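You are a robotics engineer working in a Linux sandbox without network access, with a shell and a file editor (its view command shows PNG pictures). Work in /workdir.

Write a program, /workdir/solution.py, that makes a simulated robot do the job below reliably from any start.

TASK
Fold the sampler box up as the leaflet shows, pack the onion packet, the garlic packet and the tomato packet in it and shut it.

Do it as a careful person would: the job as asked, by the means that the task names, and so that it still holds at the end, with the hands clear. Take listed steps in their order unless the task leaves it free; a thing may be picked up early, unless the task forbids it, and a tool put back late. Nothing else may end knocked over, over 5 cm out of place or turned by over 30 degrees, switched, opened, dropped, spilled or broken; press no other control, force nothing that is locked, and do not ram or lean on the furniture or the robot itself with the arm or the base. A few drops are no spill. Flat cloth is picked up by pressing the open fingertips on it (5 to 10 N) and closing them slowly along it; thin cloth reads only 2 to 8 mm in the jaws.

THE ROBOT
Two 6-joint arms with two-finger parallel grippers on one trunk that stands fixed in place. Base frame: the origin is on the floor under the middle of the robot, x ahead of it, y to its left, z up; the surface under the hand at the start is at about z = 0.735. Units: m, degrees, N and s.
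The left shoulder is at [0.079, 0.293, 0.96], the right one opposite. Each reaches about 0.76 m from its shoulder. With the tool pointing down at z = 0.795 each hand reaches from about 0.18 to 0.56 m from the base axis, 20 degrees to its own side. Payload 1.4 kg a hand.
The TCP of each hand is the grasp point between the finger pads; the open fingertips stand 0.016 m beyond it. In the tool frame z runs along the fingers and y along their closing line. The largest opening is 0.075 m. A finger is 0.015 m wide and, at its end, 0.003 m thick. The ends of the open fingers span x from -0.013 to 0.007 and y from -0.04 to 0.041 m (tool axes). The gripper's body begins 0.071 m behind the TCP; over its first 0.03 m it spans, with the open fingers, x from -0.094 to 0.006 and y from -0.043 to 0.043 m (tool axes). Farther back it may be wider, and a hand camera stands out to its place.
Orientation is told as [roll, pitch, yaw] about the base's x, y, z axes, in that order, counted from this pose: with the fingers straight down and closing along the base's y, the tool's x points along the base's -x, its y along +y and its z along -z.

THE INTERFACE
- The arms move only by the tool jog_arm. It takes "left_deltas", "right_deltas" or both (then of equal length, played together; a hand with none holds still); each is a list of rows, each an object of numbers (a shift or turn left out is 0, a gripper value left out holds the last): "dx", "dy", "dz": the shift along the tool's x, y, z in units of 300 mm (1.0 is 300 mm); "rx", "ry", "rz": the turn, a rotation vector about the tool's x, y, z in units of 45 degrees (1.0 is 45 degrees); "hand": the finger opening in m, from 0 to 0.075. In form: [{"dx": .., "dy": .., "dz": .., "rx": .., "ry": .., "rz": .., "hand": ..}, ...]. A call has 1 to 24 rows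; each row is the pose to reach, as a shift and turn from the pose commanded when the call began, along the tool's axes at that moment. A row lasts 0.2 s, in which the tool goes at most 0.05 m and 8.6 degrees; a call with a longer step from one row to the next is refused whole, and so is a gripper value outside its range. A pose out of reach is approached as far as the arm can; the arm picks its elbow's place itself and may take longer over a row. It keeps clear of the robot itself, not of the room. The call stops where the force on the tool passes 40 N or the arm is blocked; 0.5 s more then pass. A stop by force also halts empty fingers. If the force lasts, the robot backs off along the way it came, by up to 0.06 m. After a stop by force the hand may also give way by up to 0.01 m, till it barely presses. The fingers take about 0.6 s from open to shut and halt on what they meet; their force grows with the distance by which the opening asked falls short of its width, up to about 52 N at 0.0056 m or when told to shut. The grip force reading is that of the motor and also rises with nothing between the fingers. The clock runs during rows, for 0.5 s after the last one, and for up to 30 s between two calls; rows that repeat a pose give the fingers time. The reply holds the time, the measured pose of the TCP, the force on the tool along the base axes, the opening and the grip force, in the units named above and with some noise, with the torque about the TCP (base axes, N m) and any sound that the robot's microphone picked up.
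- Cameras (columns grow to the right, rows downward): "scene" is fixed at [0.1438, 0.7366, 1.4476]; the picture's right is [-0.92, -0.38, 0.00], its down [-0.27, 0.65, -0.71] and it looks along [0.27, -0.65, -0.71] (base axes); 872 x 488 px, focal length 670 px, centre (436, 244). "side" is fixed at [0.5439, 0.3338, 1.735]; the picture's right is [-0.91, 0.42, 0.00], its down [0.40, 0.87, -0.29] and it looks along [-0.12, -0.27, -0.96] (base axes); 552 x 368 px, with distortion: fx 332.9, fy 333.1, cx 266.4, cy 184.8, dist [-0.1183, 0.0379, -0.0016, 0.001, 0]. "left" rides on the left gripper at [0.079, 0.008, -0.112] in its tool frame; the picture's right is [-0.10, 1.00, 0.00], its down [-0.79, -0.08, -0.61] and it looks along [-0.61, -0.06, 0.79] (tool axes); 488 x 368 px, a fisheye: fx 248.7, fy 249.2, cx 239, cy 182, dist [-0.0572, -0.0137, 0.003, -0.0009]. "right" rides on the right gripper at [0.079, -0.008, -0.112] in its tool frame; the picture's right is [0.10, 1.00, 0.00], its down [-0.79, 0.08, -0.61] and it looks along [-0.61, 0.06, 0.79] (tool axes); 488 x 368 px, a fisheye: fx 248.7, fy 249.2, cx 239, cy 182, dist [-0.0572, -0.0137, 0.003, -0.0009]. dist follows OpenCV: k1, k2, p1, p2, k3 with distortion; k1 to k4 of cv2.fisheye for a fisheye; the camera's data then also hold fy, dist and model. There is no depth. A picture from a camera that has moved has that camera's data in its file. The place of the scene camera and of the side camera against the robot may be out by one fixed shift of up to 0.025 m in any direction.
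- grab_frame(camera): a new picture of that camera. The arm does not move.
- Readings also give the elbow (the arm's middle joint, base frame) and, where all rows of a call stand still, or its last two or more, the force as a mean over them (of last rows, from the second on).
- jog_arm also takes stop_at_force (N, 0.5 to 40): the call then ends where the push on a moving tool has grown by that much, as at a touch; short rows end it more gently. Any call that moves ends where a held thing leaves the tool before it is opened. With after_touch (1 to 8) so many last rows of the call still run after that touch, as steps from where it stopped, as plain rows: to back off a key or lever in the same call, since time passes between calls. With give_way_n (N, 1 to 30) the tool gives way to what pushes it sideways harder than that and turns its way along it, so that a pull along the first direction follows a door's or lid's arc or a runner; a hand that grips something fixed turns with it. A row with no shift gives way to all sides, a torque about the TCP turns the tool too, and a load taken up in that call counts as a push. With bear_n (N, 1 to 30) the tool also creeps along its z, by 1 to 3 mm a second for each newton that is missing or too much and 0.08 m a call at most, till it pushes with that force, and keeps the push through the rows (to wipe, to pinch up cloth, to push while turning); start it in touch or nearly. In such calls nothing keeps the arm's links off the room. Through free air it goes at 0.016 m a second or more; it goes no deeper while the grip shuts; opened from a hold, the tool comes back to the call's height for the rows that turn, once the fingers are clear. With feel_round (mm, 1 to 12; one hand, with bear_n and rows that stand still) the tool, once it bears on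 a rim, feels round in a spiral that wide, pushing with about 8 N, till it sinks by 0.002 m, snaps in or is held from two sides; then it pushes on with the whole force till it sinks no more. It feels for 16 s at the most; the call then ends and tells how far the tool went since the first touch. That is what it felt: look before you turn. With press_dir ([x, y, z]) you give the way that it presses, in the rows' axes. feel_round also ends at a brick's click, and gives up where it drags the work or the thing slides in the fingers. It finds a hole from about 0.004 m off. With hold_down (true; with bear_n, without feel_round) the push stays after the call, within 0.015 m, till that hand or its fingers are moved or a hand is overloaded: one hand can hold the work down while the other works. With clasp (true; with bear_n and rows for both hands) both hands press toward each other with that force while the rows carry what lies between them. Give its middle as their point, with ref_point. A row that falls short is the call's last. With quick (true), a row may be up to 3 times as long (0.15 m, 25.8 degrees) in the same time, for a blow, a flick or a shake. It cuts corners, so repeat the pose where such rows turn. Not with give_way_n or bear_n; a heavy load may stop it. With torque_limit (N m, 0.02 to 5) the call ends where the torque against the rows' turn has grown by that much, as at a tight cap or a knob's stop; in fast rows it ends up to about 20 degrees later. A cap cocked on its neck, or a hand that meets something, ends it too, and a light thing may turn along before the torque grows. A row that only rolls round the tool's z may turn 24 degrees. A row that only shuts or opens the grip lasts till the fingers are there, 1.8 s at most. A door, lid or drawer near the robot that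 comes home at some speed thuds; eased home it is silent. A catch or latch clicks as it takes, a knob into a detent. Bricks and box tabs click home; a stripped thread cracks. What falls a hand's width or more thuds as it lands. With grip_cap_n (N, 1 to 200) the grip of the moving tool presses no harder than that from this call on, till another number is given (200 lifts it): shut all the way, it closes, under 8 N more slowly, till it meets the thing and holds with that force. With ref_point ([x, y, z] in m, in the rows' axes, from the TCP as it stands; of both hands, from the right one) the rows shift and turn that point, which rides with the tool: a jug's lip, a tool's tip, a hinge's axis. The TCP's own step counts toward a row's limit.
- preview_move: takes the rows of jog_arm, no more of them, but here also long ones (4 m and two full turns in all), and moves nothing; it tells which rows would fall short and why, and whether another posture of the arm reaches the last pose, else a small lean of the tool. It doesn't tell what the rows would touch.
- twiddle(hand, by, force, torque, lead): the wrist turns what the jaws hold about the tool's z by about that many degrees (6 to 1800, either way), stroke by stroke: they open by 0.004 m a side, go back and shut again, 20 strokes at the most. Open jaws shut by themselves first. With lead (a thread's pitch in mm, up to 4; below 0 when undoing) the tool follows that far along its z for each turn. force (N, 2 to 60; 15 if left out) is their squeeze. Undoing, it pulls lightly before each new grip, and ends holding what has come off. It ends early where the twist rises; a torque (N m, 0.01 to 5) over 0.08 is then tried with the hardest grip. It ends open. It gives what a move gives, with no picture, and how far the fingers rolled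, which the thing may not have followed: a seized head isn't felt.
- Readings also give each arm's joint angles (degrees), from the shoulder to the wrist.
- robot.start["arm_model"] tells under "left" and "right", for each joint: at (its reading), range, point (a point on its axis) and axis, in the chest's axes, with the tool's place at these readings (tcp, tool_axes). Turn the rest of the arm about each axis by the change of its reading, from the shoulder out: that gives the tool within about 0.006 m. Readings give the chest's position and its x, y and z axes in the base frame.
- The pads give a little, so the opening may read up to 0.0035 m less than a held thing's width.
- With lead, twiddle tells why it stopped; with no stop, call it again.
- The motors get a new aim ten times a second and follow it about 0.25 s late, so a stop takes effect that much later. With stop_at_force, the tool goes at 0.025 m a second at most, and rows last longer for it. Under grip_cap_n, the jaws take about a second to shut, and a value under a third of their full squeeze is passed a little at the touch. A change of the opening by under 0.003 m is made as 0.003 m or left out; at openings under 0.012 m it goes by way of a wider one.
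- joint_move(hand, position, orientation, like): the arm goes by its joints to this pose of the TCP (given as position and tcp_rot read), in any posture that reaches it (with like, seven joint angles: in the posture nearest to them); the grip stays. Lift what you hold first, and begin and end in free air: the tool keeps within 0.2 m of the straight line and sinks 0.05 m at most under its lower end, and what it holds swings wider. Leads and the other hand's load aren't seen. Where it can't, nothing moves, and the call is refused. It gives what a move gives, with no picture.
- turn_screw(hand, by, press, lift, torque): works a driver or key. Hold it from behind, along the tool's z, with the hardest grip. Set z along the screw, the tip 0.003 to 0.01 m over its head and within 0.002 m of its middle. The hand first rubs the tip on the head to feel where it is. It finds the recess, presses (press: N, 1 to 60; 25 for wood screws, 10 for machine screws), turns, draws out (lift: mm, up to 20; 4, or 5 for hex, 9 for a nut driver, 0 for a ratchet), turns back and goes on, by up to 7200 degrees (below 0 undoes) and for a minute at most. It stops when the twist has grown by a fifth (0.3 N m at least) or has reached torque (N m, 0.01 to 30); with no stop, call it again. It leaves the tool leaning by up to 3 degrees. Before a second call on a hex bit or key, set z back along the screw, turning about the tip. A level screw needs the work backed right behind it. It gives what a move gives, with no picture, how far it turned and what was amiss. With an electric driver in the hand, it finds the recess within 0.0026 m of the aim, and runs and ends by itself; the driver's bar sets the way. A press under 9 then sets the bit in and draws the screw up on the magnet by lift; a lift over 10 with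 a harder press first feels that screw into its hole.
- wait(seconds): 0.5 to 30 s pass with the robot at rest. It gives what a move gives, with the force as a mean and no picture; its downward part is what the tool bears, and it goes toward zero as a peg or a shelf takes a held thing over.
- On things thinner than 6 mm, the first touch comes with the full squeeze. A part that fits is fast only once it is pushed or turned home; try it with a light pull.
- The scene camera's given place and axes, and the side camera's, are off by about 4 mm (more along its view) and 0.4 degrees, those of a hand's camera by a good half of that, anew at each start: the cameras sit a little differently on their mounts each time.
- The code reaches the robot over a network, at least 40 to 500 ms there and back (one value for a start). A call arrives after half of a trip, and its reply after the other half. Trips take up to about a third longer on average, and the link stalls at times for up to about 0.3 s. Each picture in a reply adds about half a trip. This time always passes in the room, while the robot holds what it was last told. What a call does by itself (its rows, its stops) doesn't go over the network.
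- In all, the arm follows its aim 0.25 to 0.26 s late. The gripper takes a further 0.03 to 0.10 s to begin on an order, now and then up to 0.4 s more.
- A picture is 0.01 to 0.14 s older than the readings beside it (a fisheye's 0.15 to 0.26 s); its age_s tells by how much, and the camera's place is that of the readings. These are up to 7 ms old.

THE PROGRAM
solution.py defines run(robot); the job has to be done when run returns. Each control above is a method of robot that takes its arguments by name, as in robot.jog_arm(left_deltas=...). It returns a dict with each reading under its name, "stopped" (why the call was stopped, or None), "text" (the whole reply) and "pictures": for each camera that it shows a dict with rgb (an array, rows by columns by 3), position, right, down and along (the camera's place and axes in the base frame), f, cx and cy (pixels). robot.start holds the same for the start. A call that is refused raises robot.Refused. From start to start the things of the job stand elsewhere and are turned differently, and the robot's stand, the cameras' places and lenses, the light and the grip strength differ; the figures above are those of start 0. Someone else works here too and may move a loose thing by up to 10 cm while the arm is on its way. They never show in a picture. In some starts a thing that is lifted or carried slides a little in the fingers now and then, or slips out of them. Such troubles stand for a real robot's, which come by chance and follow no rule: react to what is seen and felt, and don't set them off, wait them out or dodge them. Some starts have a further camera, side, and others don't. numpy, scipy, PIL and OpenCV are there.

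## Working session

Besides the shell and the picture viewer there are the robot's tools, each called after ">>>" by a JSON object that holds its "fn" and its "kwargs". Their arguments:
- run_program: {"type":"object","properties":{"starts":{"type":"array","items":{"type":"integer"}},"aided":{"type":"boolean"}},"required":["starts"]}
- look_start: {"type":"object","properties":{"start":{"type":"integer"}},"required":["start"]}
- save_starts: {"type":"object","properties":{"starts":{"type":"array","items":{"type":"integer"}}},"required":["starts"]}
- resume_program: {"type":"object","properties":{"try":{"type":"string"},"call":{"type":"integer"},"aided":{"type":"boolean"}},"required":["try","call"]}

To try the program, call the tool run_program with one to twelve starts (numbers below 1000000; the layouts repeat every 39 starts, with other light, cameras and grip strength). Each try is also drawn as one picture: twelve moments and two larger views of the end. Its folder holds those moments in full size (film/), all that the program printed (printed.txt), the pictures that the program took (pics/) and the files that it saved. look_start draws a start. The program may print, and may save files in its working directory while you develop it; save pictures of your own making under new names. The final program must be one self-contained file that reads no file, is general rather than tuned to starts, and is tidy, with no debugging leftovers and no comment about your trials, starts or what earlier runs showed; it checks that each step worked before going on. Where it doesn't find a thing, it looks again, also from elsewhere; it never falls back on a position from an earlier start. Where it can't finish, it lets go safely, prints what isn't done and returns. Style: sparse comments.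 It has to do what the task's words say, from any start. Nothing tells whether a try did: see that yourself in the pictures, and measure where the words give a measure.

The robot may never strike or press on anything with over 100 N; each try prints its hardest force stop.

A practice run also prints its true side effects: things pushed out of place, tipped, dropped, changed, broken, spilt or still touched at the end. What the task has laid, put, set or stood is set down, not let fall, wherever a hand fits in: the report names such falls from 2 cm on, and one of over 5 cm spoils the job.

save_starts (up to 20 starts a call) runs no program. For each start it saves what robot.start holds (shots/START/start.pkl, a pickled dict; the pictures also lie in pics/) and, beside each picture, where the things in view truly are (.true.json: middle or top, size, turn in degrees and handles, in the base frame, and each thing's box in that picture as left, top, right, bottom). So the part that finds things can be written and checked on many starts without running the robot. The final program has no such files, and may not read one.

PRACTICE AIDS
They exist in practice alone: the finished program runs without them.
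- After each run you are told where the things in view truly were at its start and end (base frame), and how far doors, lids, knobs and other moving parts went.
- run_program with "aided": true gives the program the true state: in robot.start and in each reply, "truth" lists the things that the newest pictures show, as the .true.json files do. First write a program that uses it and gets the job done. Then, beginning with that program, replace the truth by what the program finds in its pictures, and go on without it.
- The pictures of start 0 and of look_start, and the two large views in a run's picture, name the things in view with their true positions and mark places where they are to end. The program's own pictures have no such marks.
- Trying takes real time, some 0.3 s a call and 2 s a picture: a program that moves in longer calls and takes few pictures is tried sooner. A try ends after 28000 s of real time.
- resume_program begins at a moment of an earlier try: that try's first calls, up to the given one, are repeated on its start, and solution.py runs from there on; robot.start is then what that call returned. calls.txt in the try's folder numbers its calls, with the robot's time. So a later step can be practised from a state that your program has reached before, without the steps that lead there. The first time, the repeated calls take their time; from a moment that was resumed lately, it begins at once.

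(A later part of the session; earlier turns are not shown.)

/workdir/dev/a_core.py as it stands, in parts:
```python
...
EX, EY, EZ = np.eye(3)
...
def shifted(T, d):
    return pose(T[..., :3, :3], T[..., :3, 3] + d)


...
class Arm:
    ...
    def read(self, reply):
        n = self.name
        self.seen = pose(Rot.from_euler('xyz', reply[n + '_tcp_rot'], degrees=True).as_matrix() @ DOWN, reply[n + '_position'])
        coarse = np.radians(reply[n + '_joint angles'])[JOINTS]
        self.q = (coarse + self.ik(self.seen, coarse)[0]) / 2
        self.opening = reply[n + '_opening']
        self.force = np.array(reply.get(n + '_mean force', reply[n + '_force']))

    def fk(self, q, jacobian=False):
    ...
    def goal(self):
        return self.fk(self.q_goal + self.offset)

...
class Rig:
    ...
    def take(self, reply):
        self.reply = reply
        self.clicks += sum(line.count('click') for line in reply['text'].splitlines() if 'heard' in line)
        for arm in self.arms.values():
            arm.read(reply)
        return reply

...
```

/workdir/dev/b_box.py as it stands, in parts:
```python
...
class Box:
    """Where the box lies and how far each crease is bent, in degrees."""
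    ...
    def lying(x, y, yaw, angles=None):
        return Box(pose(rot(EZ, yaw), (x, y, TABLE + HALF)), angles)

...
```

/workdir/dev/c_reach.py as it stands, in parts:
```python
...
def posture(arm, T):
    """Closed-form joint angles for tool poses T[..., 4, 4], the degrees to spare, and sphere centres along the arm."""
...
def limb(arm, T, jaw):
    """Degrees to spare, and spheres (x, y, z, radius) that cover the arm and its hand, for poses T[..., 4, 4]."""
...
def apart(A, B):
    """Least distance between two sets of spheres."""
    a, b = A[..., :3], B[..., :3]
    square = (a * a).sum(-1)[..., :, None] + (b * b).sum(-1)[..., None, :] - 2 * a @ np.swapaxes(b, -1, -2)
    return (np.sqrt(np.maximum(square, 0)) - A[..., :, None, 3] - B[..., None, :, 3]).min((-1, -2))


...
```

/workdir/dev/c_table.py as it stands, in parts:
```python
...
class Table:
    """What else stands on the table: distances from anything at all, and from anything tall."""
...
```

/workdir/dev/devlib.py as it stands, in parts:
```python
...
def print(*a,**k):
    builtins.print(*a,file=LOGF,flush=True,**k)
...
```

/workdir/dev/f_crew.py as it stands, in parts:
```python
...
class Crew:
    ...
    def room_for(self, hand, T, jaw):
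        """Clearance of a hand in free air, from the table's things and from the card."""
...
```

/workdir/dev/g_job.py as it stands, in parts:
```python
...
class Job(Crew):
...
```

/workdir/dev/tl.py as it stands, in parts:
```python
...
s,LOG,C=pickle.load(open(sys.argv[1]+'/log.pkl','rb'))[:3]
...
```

```bash
cd /workdir/dev; grep -E "^!" ../runs/064_start*/log.txt | cut -c9-175 | sed 's/out of reach, approached as far as the arm can//' | awk '!s[$0]++' | head -40; cat > tv.py <<'E'
from off import *
import zlib
def crew_at(run,t):
    d='/workdir/runs/'+run;st,LOG,C,M=pickle.load(open(d+'/log.pkl','rb'))
    e=min(LOG,key=lambda e:abs(e['r']['t']-t))
    marks=[(float(l.split()[3]),l.split()[1]) for l in open(d+'/log.txt') if l.startswith('mark')]
    tag=([m for m in marks if m[0]<=t+.01] or marks[:1])[-1][1]
    g={};exec(open(d+'/state_%s.py'%tag).read(),g);S=g['STATE']
    class R: start=dict(st,pictures={'scene':0})
    c=Job(R);c.rig.take(e['r'])
    for h,a in c.arms.items():
        a.offset,a.seat=np.array(S[h][0]),np.array(S[h][1]);x=e['arms'][h];a.q_cmd,a.q_goal,a.jaw=x['qc'],x['qg'],x['jaw'];a.cmd=a.fk(a.q_cmd)
    c.box=Box.lying(*e['box'][0],e['box'][1]);c.packets={k:np.array(v) for k,v in S['packets'].items()}
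    c.table=Table(S['edge'],np.unpackbits(np.frombuffer(zlib.decompress(S['low']),np.uint8)).reshape(260,400)>0,np.arange(260)[:,None]>=np.array(S['tall'])[None])
    return c,LOG
if __name__=='__main__':
  np.set_printoptions(precision=3)
  for run,t in (('064_start4',816.4),('064_start14',833.4)):
    c,LOG=crew_at(run,t)
    for h,a in c.arms.items(): print(h,np.degrees(a.q_goal).round(),a.goal[:3,3],a.goal[:3,2],'room',c.room_for(h,a.goal,.075),'spare',posture(a,a.goal)[1].round(1),np.degrees(posture(a,a.goal)[0]).round(),'up',posture(a,shifted(a.goal,.09*EZ))[1].round(1))
    print('apart',apart(*[limb(a,a.goal,.075)[1] for a in c.arms.values()]))
E
python3 tv.py
```

```text
064_start0/log.txt:! stopped in row 8 (left hand): the held thing left the tool; the commanded pose is now the measured one LS83 RS86? LB-5? RB68 LF89 RF68
064_start0/log.txt:! stopped in row 15 (left hand): the held thing left the tool; the commanded pose is now the measured one LS85 RS85 LB69 RB68 LF69 RF68 T17
064_start0/log.txt:! stopped in row 15 (left hand): the held thing left the tool; the commanded pose is now the measured one LS85 RS85 LB69 RB68 LF69 RF67 T52 I12
064_start0/log.txt:! right hand : row 4 (row 4: the arm would meet the robot's body; short by 0 LS84 RS74 LB68 RB67 LF79 
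064_start0/log.txt:! right hand : row 4 (row 4: the arm would meet the robot's body; short by 0 LS89 RS90? LB88 RB87 LF90
064_start14/log.txt:! stopped in row 15 (left hand): the held thing left the tool; the commanded pose is now the measured one LS80 RS79 LB68 RB68 LF68 RF68 T20 I2
064_start14/log.txt:! the right hand missed its grip LS92 RS92 LB67 RB67 LF107 RF107 F91 T86 I16
064_start14/log.txt:! right hand : row 4 (row 4: the arm would meet the other arm; short by 0.00 LS89 RS89 LB88 RB67 LF90
064_start14/log.txt:! no clear way for the arms LS89 RS89 LB88 RB92 LF90? RF90 F89 T90 I89
064_start2/log.txt:! no way to get at the inner wall LS86 RS81 LB70 RB70 LF70 RF71 T5
064_start2/log.txt:! stopped in row 15 (left hand): the held thing left the tool; the commanded pose is now the measured one LS86 RS81 LB70 RB70 LF69 RF70 T14 I1
064_start2/log.txt:! the right hand missed its grip LS91 RS92 LB69 RB69 LF90 RF108 F91 T90 I9
064_start2/log.txt:! the right hand missed its grip LS84 RS80 LB69 RB69 LF83 RF80 F53 T37 I58
064_start2/log.txt:! stopped in row 5 (right hand): the force on the tool passed its limit at 40 N (the readings are from after the stop); th LS90 RS90 LB69 RB69 LF89 
064_start2/log.txt:! the right hand missed its grip LS83 RS80 LB69 RB69 LF82 RF80 F53 T35 I68
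064_start26/log.txt:! stopped in row 15 (left hand): the held thing left the tool; the commanded pose is now the measured one LS78 RS86 LB70 RB68 LF69 RF70 T16 I2
064_start26/log.txt:! the left hand missed its grip LS90 RS90 LB69 RB68 LF89 RF89 F80 T67 I58
064_start26/log.txt:! the left hand missed its grip LS81 RS85 LB69 RB68 LF70 RF70 F10 T76 I19
064_start28/log.txt:! stopped in row 15 (left hand): the held thing left the tool; the commanded pose is now the measured one LS44
064_start28/log.txt:! stopped in row 6 (left hand): the held thing left the tool; the commanded pose is now the measured one LS134 LB-1 LF-1
064_start28/log.txt:! stopped in row 6 (right hand): the held thing left the tool; the commanded pose is now the measured one LS84 RS133 LB-4 RB-1 LF-4 RF-1
064_start28/log.txt:! left hand : row 5 (row 5: the arm would meet the other arm; short by 0.004 LS84 RS84 LB-4 RB-5 LF-4
064_start28/log.txt:! left hand : row 7 (row 7: the arm would meet the other arm; short by 0.008 LS90 RS90 LB68 RB69 LF90
064_start28/log.txt:! left hand : row 12 (row 12: the arm would meet the other arm; short by 0.0 LS90 RS90 LB68 RB92 LF90
064_start28/log.txt:! stopped in row 22 (left hand): the arm was blocked (arm near the other arm); the commanded pose is now the measured one LS90 RS90 LB68 RB92 LF90?
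064_start4/log.txt:! stopped in row 15 (left hand): the held thing left the tool; the commanded pose is now the measured one LS64
064_start4/log.txt:! stopped in row 15 (left hand): the held thing left the tool; the commanded pose is now the measured one LS85 RS58 LB-6 LF-6?
064_start4/log.txt:! no clear way for the arms LS90 RS89 LB90 RB92 LF90? RF90 F89 T89 I90Traceback (most recent call last):
  File "/workdir/dev/tv.py", line 19, in <module>
    c,LOG=crew_at(run,t)
          ~~~~~~~^^^^^^^
  File "/workdir/dev/tv.py", line 12, in crew_at
    a.offset,a.seat=np.array(S[h][0]),np.array(S[h][1]);x=e['arms'][h];a.q_cmd,a.q_goal,a.jaw=x['qc'],x['qg'],x['jaw'];a.cmd=a.fk(a.q_cmd)
                                                                                                              ~^^^^^^^
KeyError: 'jaw'
```

```bash
cd /workdir/dev; python3 - <<'E'
s=open('tv.py').read()
s=s.replace("x['jaw']","x.get('jaw',a.opening)")
s=s.replace("c.box=Box.lying(*e['box'][0],e['box'][1]);","m=[m for m in M if m['t']<=t+.01][-1];c.box=Box.lying(*m['place'],m['got']);")
open('tv.py','w').write(s)
E
python3 tv.py; python3 - <<'E'
import pickle
st,LOG,C,M=pickle.load(open('/workdir/runs/064_start0/log.pkl','rb'))
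import numpy as np
np.set_printoptions(precision=2,suppress=True)
print(st['arm_model']['left']['range'],st['arm_model']['right']['range'])
for e in LOG:
    if "robot's body" in e['r']['text']: print(e['r']['t'],e['r']['right_position'],e['r']['right_tcp_rot'],e['r']['right_joint angles'],np.degrees(e['arms']['right']['qc']),[l[:260] for l in e['r']['text'].splitlines() if 'body' in l][:1])
E
```

```text
left [27. 46. 59. 76. 89. -2.] [0.433 0.108 0.895] [-0. -0. -1.] room 0.012984498208715748 spare 13.4 [27. 46. 59. 75. 90. -0.] up -21.1
right [44. 21. 98. 48. 90.  1.] [ 0.324 -0.047  0.895] [ 0.15   0.144 -0.978] room 0.04515694832186351 spare 39.1 [44. 21. 98. 49. 90.  0.] up 19.2
apart 0.05051952296429968
left [10. 39. 75. 67. 89. 83.] [0.473 0.181 0.881] [-0.002 -0.001 -1.   ] room 0.02352500122140641 spare 21.8 [10. 39. 75. 66. 90. 83.] up 1.2
right [ 57.  39.  72.  49.  85. -15.] [0.321 0.09  0.889] [ 0.088  0.292 -0.952] room 0.04067670365019542 spare 35.5 [ 56.  40.  71.  52.  85. -16.] up 12.0
apart 0.032194464481526006
[[-148.0, 173.0], [-88.0, 118.0], [0.0, 0.0], [2.0, 175.0], [-88.0, 88.0], [2.0, 178.0], [-118.0, 118.0]] [[-148.0, 173.0], [-88.0, 118.0], [0.0, 0.0], [2.0, 175.0], [-88.0, 88.0], [2.0, 178.0], [-118.0, 118.0]]
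787.7 [0.2701, 0.0466, 0.8074] [-25.3, -12.8, 153.2] [59.5, 22.2, 0.0, 125.1, 7.6, 76.8, -87.9] [ 58.68  24.1  125.72   5.72  76.23 -88.16] ["right hand out of reach, approached as far as the arm can: row 4 (row 4: the arm would meet the robot's body; short by 0.004 m and 0.0 degrees)"]
```

```bash
cd /workdir/dev; tail -4 ../runs/064_start4/log.txt | cut -c1-400; python3 - <<'E'
import pickle,numpy as np
np.set_printoptions(precision=1,suppress=True)
for r in ('064_start28','064_start14','064_start0'):
  st,LOG,C,M=pickle.load(open('/workdir/runs/%s/log.pkl'%r,'rb'))
  n=0
  for p,e in zip(LOG,LOG[1:]):
    if "out of reach" in e['r']['text'] and n<3:
        n+=1;print(r,'dt %.1f'%(e['r']['t']-p['r']['t']),[l[:230] for l in e['r']['text'].splitlines() if 'reach' in l],{h:np.degrees(a['qc']-a['q']) for h,a in e['arms'].items()})
E
grep -n -E "^ *(32[0-9]|33[0-9])" ../runs/064_start28/calls.txt | head -3; sed -n 1,3p ../runs/064_start28/calls.txt
```

```text
Refused: it found no way there; nothing moved

064_start28 dt 5.6 ['left hand out of reach, approached as far as the arm can: row 5 (row 5: the arm would meet the other arm; short by 0.004 m and 0.0 degrees)'] {'left': array([ -2.5,   2.2, -18.5,  13.9,  -1.7,   3. ]), 'right': array([ 14.9, -11.1,  31.7, -13.8,   0.5, -69.8])}
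064_start28 dt 5.7 ['left hand out of reach, approached as far as the arm can: row 7 (row 7: the arm would meet the other arm; short by 0.008 m and 3.0 degrees)'] {'left': array([  3.4,   3.1,  13.8, -22.4,  -3.9,  25.5]), 'right': array([-32. ,  26. , -15.5, -11.2, -14.8,  -4.5])}
064_start28 dt 6.0 ['left hand out of reach, approached as far as the arm can: row 12 (row 12: the arm would meet the other arm; short by 0.007 m and 2.0 degrees)'] {'left': array([ 10.4,  35.3, -43.9,   7.4,  14.3, -28.4]), 'right': array([ -9.4,   5.7,  -3. , -16.6,   0. ,  58.7])}
064_start14 dt 3.5 ['right hand out of reach, approached as far as the arm can: row 4 (row 4: the arm would meet the other arm; short by 0.004 m and 0.0 degrees)'] {'left': array([-14.7,  25. , -30.3,   5.9,   0.6,  59.8]), 'right': array([ -3.6,  18.7, -19. ,  -4.6,  -4.1, -10.5])}
064_start14 dt 0.8 ['right hand out of reach, approached as far as the arm can: row 1 (row 1: the arm would meet the other arm; short by 0.015 m and 1.0 degrees)'] {'left': array([-0.1, -0. , -0. ,  0. ,  0. , -0. ]), 'right': array([-0.1, -4.4, -5. ,  8.4,  0.4,  0.3])}
064_start14 dt 0.8 ['right hand out of reach, approached as far as the arm can: row 1 (row 1: the arm would meet the other arm; short by 0.025 m and 1.0 degrees)'] {'left': array([-0.1, -0. , -0.1,  0. ,  0. , -0. ]), 'right': array([-0.3, -4.4, -5.4,  8.4, -0.2, -0.6])}
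064_start0 dt 1.4 ["right hand out of reach, approached as far as the arm can: row 4 (row 4: the arm would meet the robot's body; short by 0.004 m and 0.0 degrees)"] {'left': array([-0.3,  4.5,  1.9, -6.8,  6. , -1.6]), 'right': array([-0.8,  1.9,  0.6, -1.9, -0.6, -0.3])}
320:320 553.3 s jog_arm
321:321 555.1 s wait
322:322 560.7 s jog_arm
1 0.9 s joint_move
2 1.9 s joint_move
3 2.2 s grab_frame
```

```bash
cd /workdir/dev; grep -n -A22 "mark 5" ../runs/064_start0/log.txt | cut -c1-150; cat tl.py | cut -c1-220; python3 tl.py 064_start0 1195 1222 B,L,P -12,5;  python3 tl.py 064_start0 1258 1285 B,L,P -12,5
```

```text
98:mark 5 t 1187.0
99-> left lid wing left z 9,9,-99 x 1,-100,-9 hold -20,-15,4 err -9,10,0 t 1192.6 cpu 0.2
100-  = B17/17 L0/-0 | off:  | 369,181,-24 err -12,7,0 tilt 0 cpu 1.1
101-> left side left z 1,0,-100 x 0,100,0 hold None err -9,6,0 t 1232.3 cpu 0.2
102-  =  | off:  | 326,123,-18 err -9,6,0 tilt 0 cpu 0.6
103-  slid 9 310,125,-18 -> 317,129,-18
104-> lid left z 0,-9,-100 x 0,-100,9 hold 20,-15,6 err -12,8,0 t 1257.7 cpu 0.2
105-  = B14/9 L-8/-3 | off:  | 327,120,-16 err -11,9,-1 tilt 0 cpu 1.3
106-> left lid wing left z 9,19,-98 x -1,98,19 hold -55,-15,4 err -10,16,-1 t 1293.2 cpu 0.3
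107-  = B23/24 L-1/-1 | off:  | 327,120,-17 err -11,3,0 tilt 0 cpu 1.1
108-> lid left z 0,-9,-100 x 0,-100,9 hold 20,-15,6 err -10,4,1 t 1330.4 cpu 0.2
109-  = B14/12 L-3/-3 | off:  | 327,118,-16 err -11,7,0 tilt 0 cpu 1.0
110-> left lid wing left z 9,28,-95 x -1,96,28 hold -55,-15,4 err -11,10,0 t 1364.6 cpu 0.2
111-  = B24/27 L3/-1 | off:  | 327,117,-16 err -10,2,0 tilt 0 cpu 1.1
112-> lid left z 0,-9,-100 x 0,-100,9 hold 20,-15,6 err -12,2,0 t 1403.2 cpu 0.2
113-  = B38/40 L3/0 | off: P54/62 | 328,117,-16 err -15,-3,0 tilt 0 cpu 1.0
114-mark 6 t 1429.3
115-  seen onion -23,-291,5 true -25,-293,5 49 0
116-> left side left z 1,0,-100 x 0,100,0 hold None err -8,1,0 t 1440.5 cpu 0.2
117-  =  | off:  | 392,129,35 err -11,3,0 tilt 0 cpu 0.5
118-  slid 9 380,125,36 -> 381,132,35
119-> floor right z 0,24,-97 x 0,97,24 hold None err -13,5,0 t 1479.7 cpu 0.2
120-  seen onion -56,4,5 true -55,9,2 0 0
import pickle,sys,numpy as np
from scipy.spatial.transform import Rotation as R
s,LOG,C=pickle.load(open(sys.argv[1]+'/log.pkl','rb'))[:3]
SH={'left side':'LS','right side':'RS','left back ear':'LB','right back ear':'RB','left front ear':'LF','right front ear':'RF','front wall':'F','wall top':'T','inner wall':'I','back wall':'B','lid':'L','left lid wing':'L
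t0,t1=float(sys.argv[2]),float(sys.argv[3]);show=sys.argv[4].split(',') if len(sys.argv)>4 else [];TT={};I=lambda v:','.join(str(int(round(x))) for x in v)
off=np.array([float(x) for x in sys.argv[5].split(',')]+[0])/1e3 if len(sys.argv)>5 else 0
for e in LOG:
    r=e['r'];T={t['name']:t for t in r.get('truth',[])};TT.update(T);b=TT.get('sampler box')
    if t0<=r['t']<=t1:
        Rb=R.from_euler('z',b['yaw'],degrees=True).as_matrix();o=[]
        for h,a in e['arms'].items():
            tip=lambda T:T[:3,3]+T[:3,2]*.016
            o.append('| %s %s j%.1f g%.0f e%s F%s'%(h[0],I((tip(a['tool'])-off-[*b['centre'][:2],.735])@Rb*1e3),r[h+'_opening']*1e3,r[h+'_grip_force'],I((tip(a['tool'])-tip(a['goal']))@Rb*1e3),I(np.array(r[h+'_force'])@R
        print(r['t'],I(np.array(b['centre'])*1e3),round(b['yaw']),round(b['tilt']),*['%s%.0f%s'%(v,TT['sampler box '+k]['now'],'?'*('sampler box '+k not in T)) for k,v in SH.items() if v in show and 'sampler box '+k in TTraceback (most recent call last):
  File "/workdir/dev/tl.py", line 3, in <module>
    s,LOG,C=pickle.load(open(sys.argv[1]+'/log.pkl','rb'))[:3]
                        ~~~~^^^^^^^^^^^^^^^^^^^^^^^^^^^^^
FileNotFoundError: [Errno 2] No such file or directory: '064_start0/log.pkl'
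Traceback (most recent call last):
  File "/workdir/dev/tl.py", line 3, in <module>
    s,LOG,C=pickle.load(open(sys.argv[1]+'/log.pkl','rb'))[:3]
                        ~~~~^^^^^^^^^^^^^^^^^^^^^^^^^^^^^
FileNotFoundError: [Errno 2] No such file or directory: '064_start0/log.pkl'
```

```bash
cd /workdir/dev; python3 tl.py ../runs/064_start0 1193 1218 B,L,P,LW -12,5 | cut -c1-140;  python3 tl.py ../runs/064_start0 1330 1352 B,L,P -12,5 | cut -c1-140;python3 tl.py ../runs/064_start0 1366 1392 B,L,P,LW -12,5 | cut -c1-140; python3 tl.py ../runs/064_start0 1405 1425 B,L,P -12,5 | cut -c1-140
```

```text
1194.4 368,181,736 -24 0 B-0 L0 LW92? P54 | l 90,201,53 j39.8 g0 e-1,0,0 F2,0,3 | r -20,-10,18 j0.0 g36 e-1,-1,1 F0,0,2
1197.0 368,181,736 -24 0 B0 L0 LW92? P54 | l 91,201,53 j39.8 g0 e0,1,0 F1,0,2 | r -22,-18,-2 j0.0 g36 e-3,-9,-7 F-1,1,16
1198.6 368,181,736 -24 0 B0 L-0 LW92? P54 | l 91,202,14 j39.8 g0 e0,1,1 F1,-1,3 | r -22,-18,-2 j0.0 g35 e-3,-9,-7 F0,0,17
1202.3 369,181,736 -24 0 B0 L-0 LW92? P54 | l 87,201,11 j2.5 g17 e-3,1,-2 F0,0,2 | r -23,-18,-2 j0.0 g36 e-2,-9,-7 F0,1,17
1203.9 369,181,736 -24 0 B0 L-0 LW92? P54 | l 87,201,11 j2.5 g18 e-3,1,-2 F0,-1,3 | r -23,-18,-2 j0.0 g35 e-2,-9,-7 F0,1,16
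1208.3 369,181,736 -24 0 B47 L4 LW92? P54 | l 91,142,106 j2.5 g18 e1,5,-1 F8,3,-3 | r -23,-19,-2 j0.0 g35 e-3,-9,-7 F1,-6,15
1209.9 369,181,736 -24 0 B47 L4 LW92? P54 | l 91,142,106 j2.5 g17 e1,5,-1 F8,4,-3 | r -23,-19,-2 j0.0 g36 e-3,-9,-7 F0,-7,18
1212.9 369,181,736 -24 0 B22 L5 LW92? P54 | l 88,182,64 j2.5 g18 e-2,-1,1 F-7,-3,1 | r -23,-18,-2 j0.0 g35 e-3,-9,-7 F1,1,17
1215.3 369,181,736 -24 0 B17 L-0 LW92? P54 | l 92,183,97 j34.6 g0 e2,0,0 F-1,1,-3 | r -23,-19,-2 j0.0 g36 e-2,-9,-7 F0,1,16
1217.5 369,181,736 -24 0 B17 L-0 LW92? P54 | l 90,182,128 j34.6 g0 e-1,-1,-4 F-1,-1,-3 | r -19,-8,64 j0.0 g35 e1,2,-1 F0,0,-3
1330.4 327,120,736 -17 0 B24 L-1 P50 | l -28,250,122 j0.0 g38 e1,2,-1 F-5,-5,-1 | r 23,-16,69 j0.0 g37 e1,0,2 F0,1,2
1332.3 327,118,746 -16 8 B22 L-1 P58 | l -26,253,77 j0.0 g38 e1,1,-1 F1,1,2 | r 20,-14,18 j0.0 g38 e-1,-1,-1 F0,0,2
1334.9 327,118,740 -16 3 B18 L-2 P58 | l -27,253,77 j0.0 g38 e0,0,-1 F1,-1,3 | r 17,-20,4 j0.0 g37 e-5,-7,-3 F0,0,19
1336.5 327,118,736 -16 0 B6 L-5 P58 | l -29,251,33 j0.0 g38 e-2,-1,1 F0,-1,4 | r 16,-22,-1 j0.0 g37 e-5,-9,-8 F1,1,17
1341.9 327,118,736 -16 0 B12 L-3 P58? | l -29,97,139 j0.0 g37 e-1,43,3 F5,3,0 | r 17,-21,-1 j0.0 g37 e-4,-8,-8 F0,-1,17
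1343.9 327,118,736 -16 0 B12 L-3 P58? | l -30,46,138 j0.0 g38 e-2,-8,2 F5,2,1 | r 17,-21,-1 j0.0 g38 e-5,-8,-8 F0,-1,17
1346.0 327,118,736 -16 0 B12 L-3 P58? | l -30,46,138 j0.0 g37 e-1,-8,2 F5,3,0 | r 17,-21,-1 j0.0 g37 e-5,-8,-8 F-1,-1,18
1350.8 327,118,736 -16 0 B12 L-3 P57 | l -27,214,136 j0.0 g38 e0,1,0 F-1,-1,-4 | r 17,-22,-1 j0.0 g37 e-5,-8,-8 F1,2,19
1366.4 327,118,736 -16 0 B12 L-3 LW92? P57 | l 93,194,80 j40.0 g0 e0,0,0 F0,-1,2 | r -54,-12,15 j0.0 g40 e1,-3,-2 F1,0,3
1369.0 327,118,736 -16 0 B12 L-3 LW92? P57 | l 93,194,79 j40.0 g0 e0,0,-1 F0,-1,3 | r -61,-17,0 j0.0 g41 e-5,-8,-5 F1,1,17
1370.6 327,118,736 -16 0 B12 L-3 LW92? P57 | l 92,194,40 j40.0 g0 e-1,-1,0 F0,-1,3 | r -60,-17,0 j0.0 g41 e-5,-8,-6 F0,-1,17
1374.3 327,118,736 -16 0 B12 L-2 LW92? P57 | l 91,195,39 j2.5 g18 e-1,0,-1 F-1,-1,2 | r -60,-17,0 j0.0 g40 e-5,-8,-6 F1,0,18
1375.9 327,118,736 -16 0 B12 L-2 LW92? P57 | l 91,195,39 j2.5 g18 e-1,0,-1 F0,-2,3 | r -60,-17,0 j0.0 g40 e-5,-8,-6 F1,0,19
1380.3 327,117,736 -16 0 B69 L1 LW92? P57 | l 93,97,118 j2.7 g15 e2,5,3 F-6,6,0 | r -60,-16,0 j0.0 g40 e-5,-8,-5 F1,-2,19
1381.8 327,117,736 -16 0 B69 L1 LW92? P57 | l 93,97,118 j2.5 g15 e2,5,3 F-6,6,0 | r -60,-16,0 j0.0 g40 e-5,-8,-5 F1,-1,19
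1385.2 327,117,736 -16 0 B28 L7 LW92? P57 | l 92,168,78 j2.7 g15 e1,-2,1 F0,-2,4 | r -60,-16,0 j0.0 g40 e-5,-8,-5 F1,2,19
1387.8 327,117,736 -16 0 B27 L-1 LW92? P57 | l 94,170,113 j34.6 g0 e2,0,0 F0,-1,-3 | r -61,-16,0 j0.0 g40 e-5,-8,-5 F1,2,19
1389.8 327,117,736 -16 0 B27 L-1 LW92? P57 | l 92,171,144 j34.6 g0 e0,1,-3 F0,0,-4 | r -56,-6,66 j0.0 g40 e0,2,0 F1,-1,-2
1405.0 327,117,736 -16 0 B27 L-1 P57 | l -30,243,86 j0.0 g37 e0,-1,-1 F0,-1,3 | r 20,-18,19 j0.0 g40 e-1,-1,0 F0,0,3
1407.6 327,117,736 -16 0 B27 L-1 P57 | l -29,243,86 j0.0 g38 e1,0,-1 F0,0,2 | r 16,-27,-1 j0.0 g40 e-6,-10,-8 F-1,0,18
1409.2 327,117,736 -16 0 B27 L-1 P57 | l -30,244,43 j0.0 g38 e0,0,1 F0,0,3 | r 15,-27,-1 j0.0 g40 e-6,-10,-8 F-1,0,18
1414.6 327,117,736 -16 0 B90 L10 P58 | l -30,61,138 j0.0 g38 e-1,11,2 F4,3,1 | r 16,-27,-1 j0.0 g40 e-5,-9,-8 F-1,-2,18
1415.8 327,117,736 -16 0 B91 L14 P56 | l -26,53,136 j0.0 g38 e3,3,0 F5,5,2 | r 14,-26,0 j0.0 g40 e-7,-9,-7 F-1,0,18
1417.8 327,117,736 -16 0 B91 L14 P56 | l -27,52,136 j0.0 g38 e2,3,0 F5,5,1 | r 14,-26,-1 j0.0 g40 e-7,-9,-8 F0,0,19
1422.7 327,117,736 -16 0 B43 L1 P56 | l -31,210,135 j0.0 g38 e-1,1,-1 F0,0,-2 | r 13,-27,-1 j0.0 g40 e-8,-10,-8 F0,-1,17
1424.8 327,117,736 -16 0 B43 L1 P56 | l -31,210,170 j0.0 g38 e-1,1,-1 F0,0,-3 | r 21,-15,67 j0.0 g40 e0,2,0 F0,-1,-3
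```

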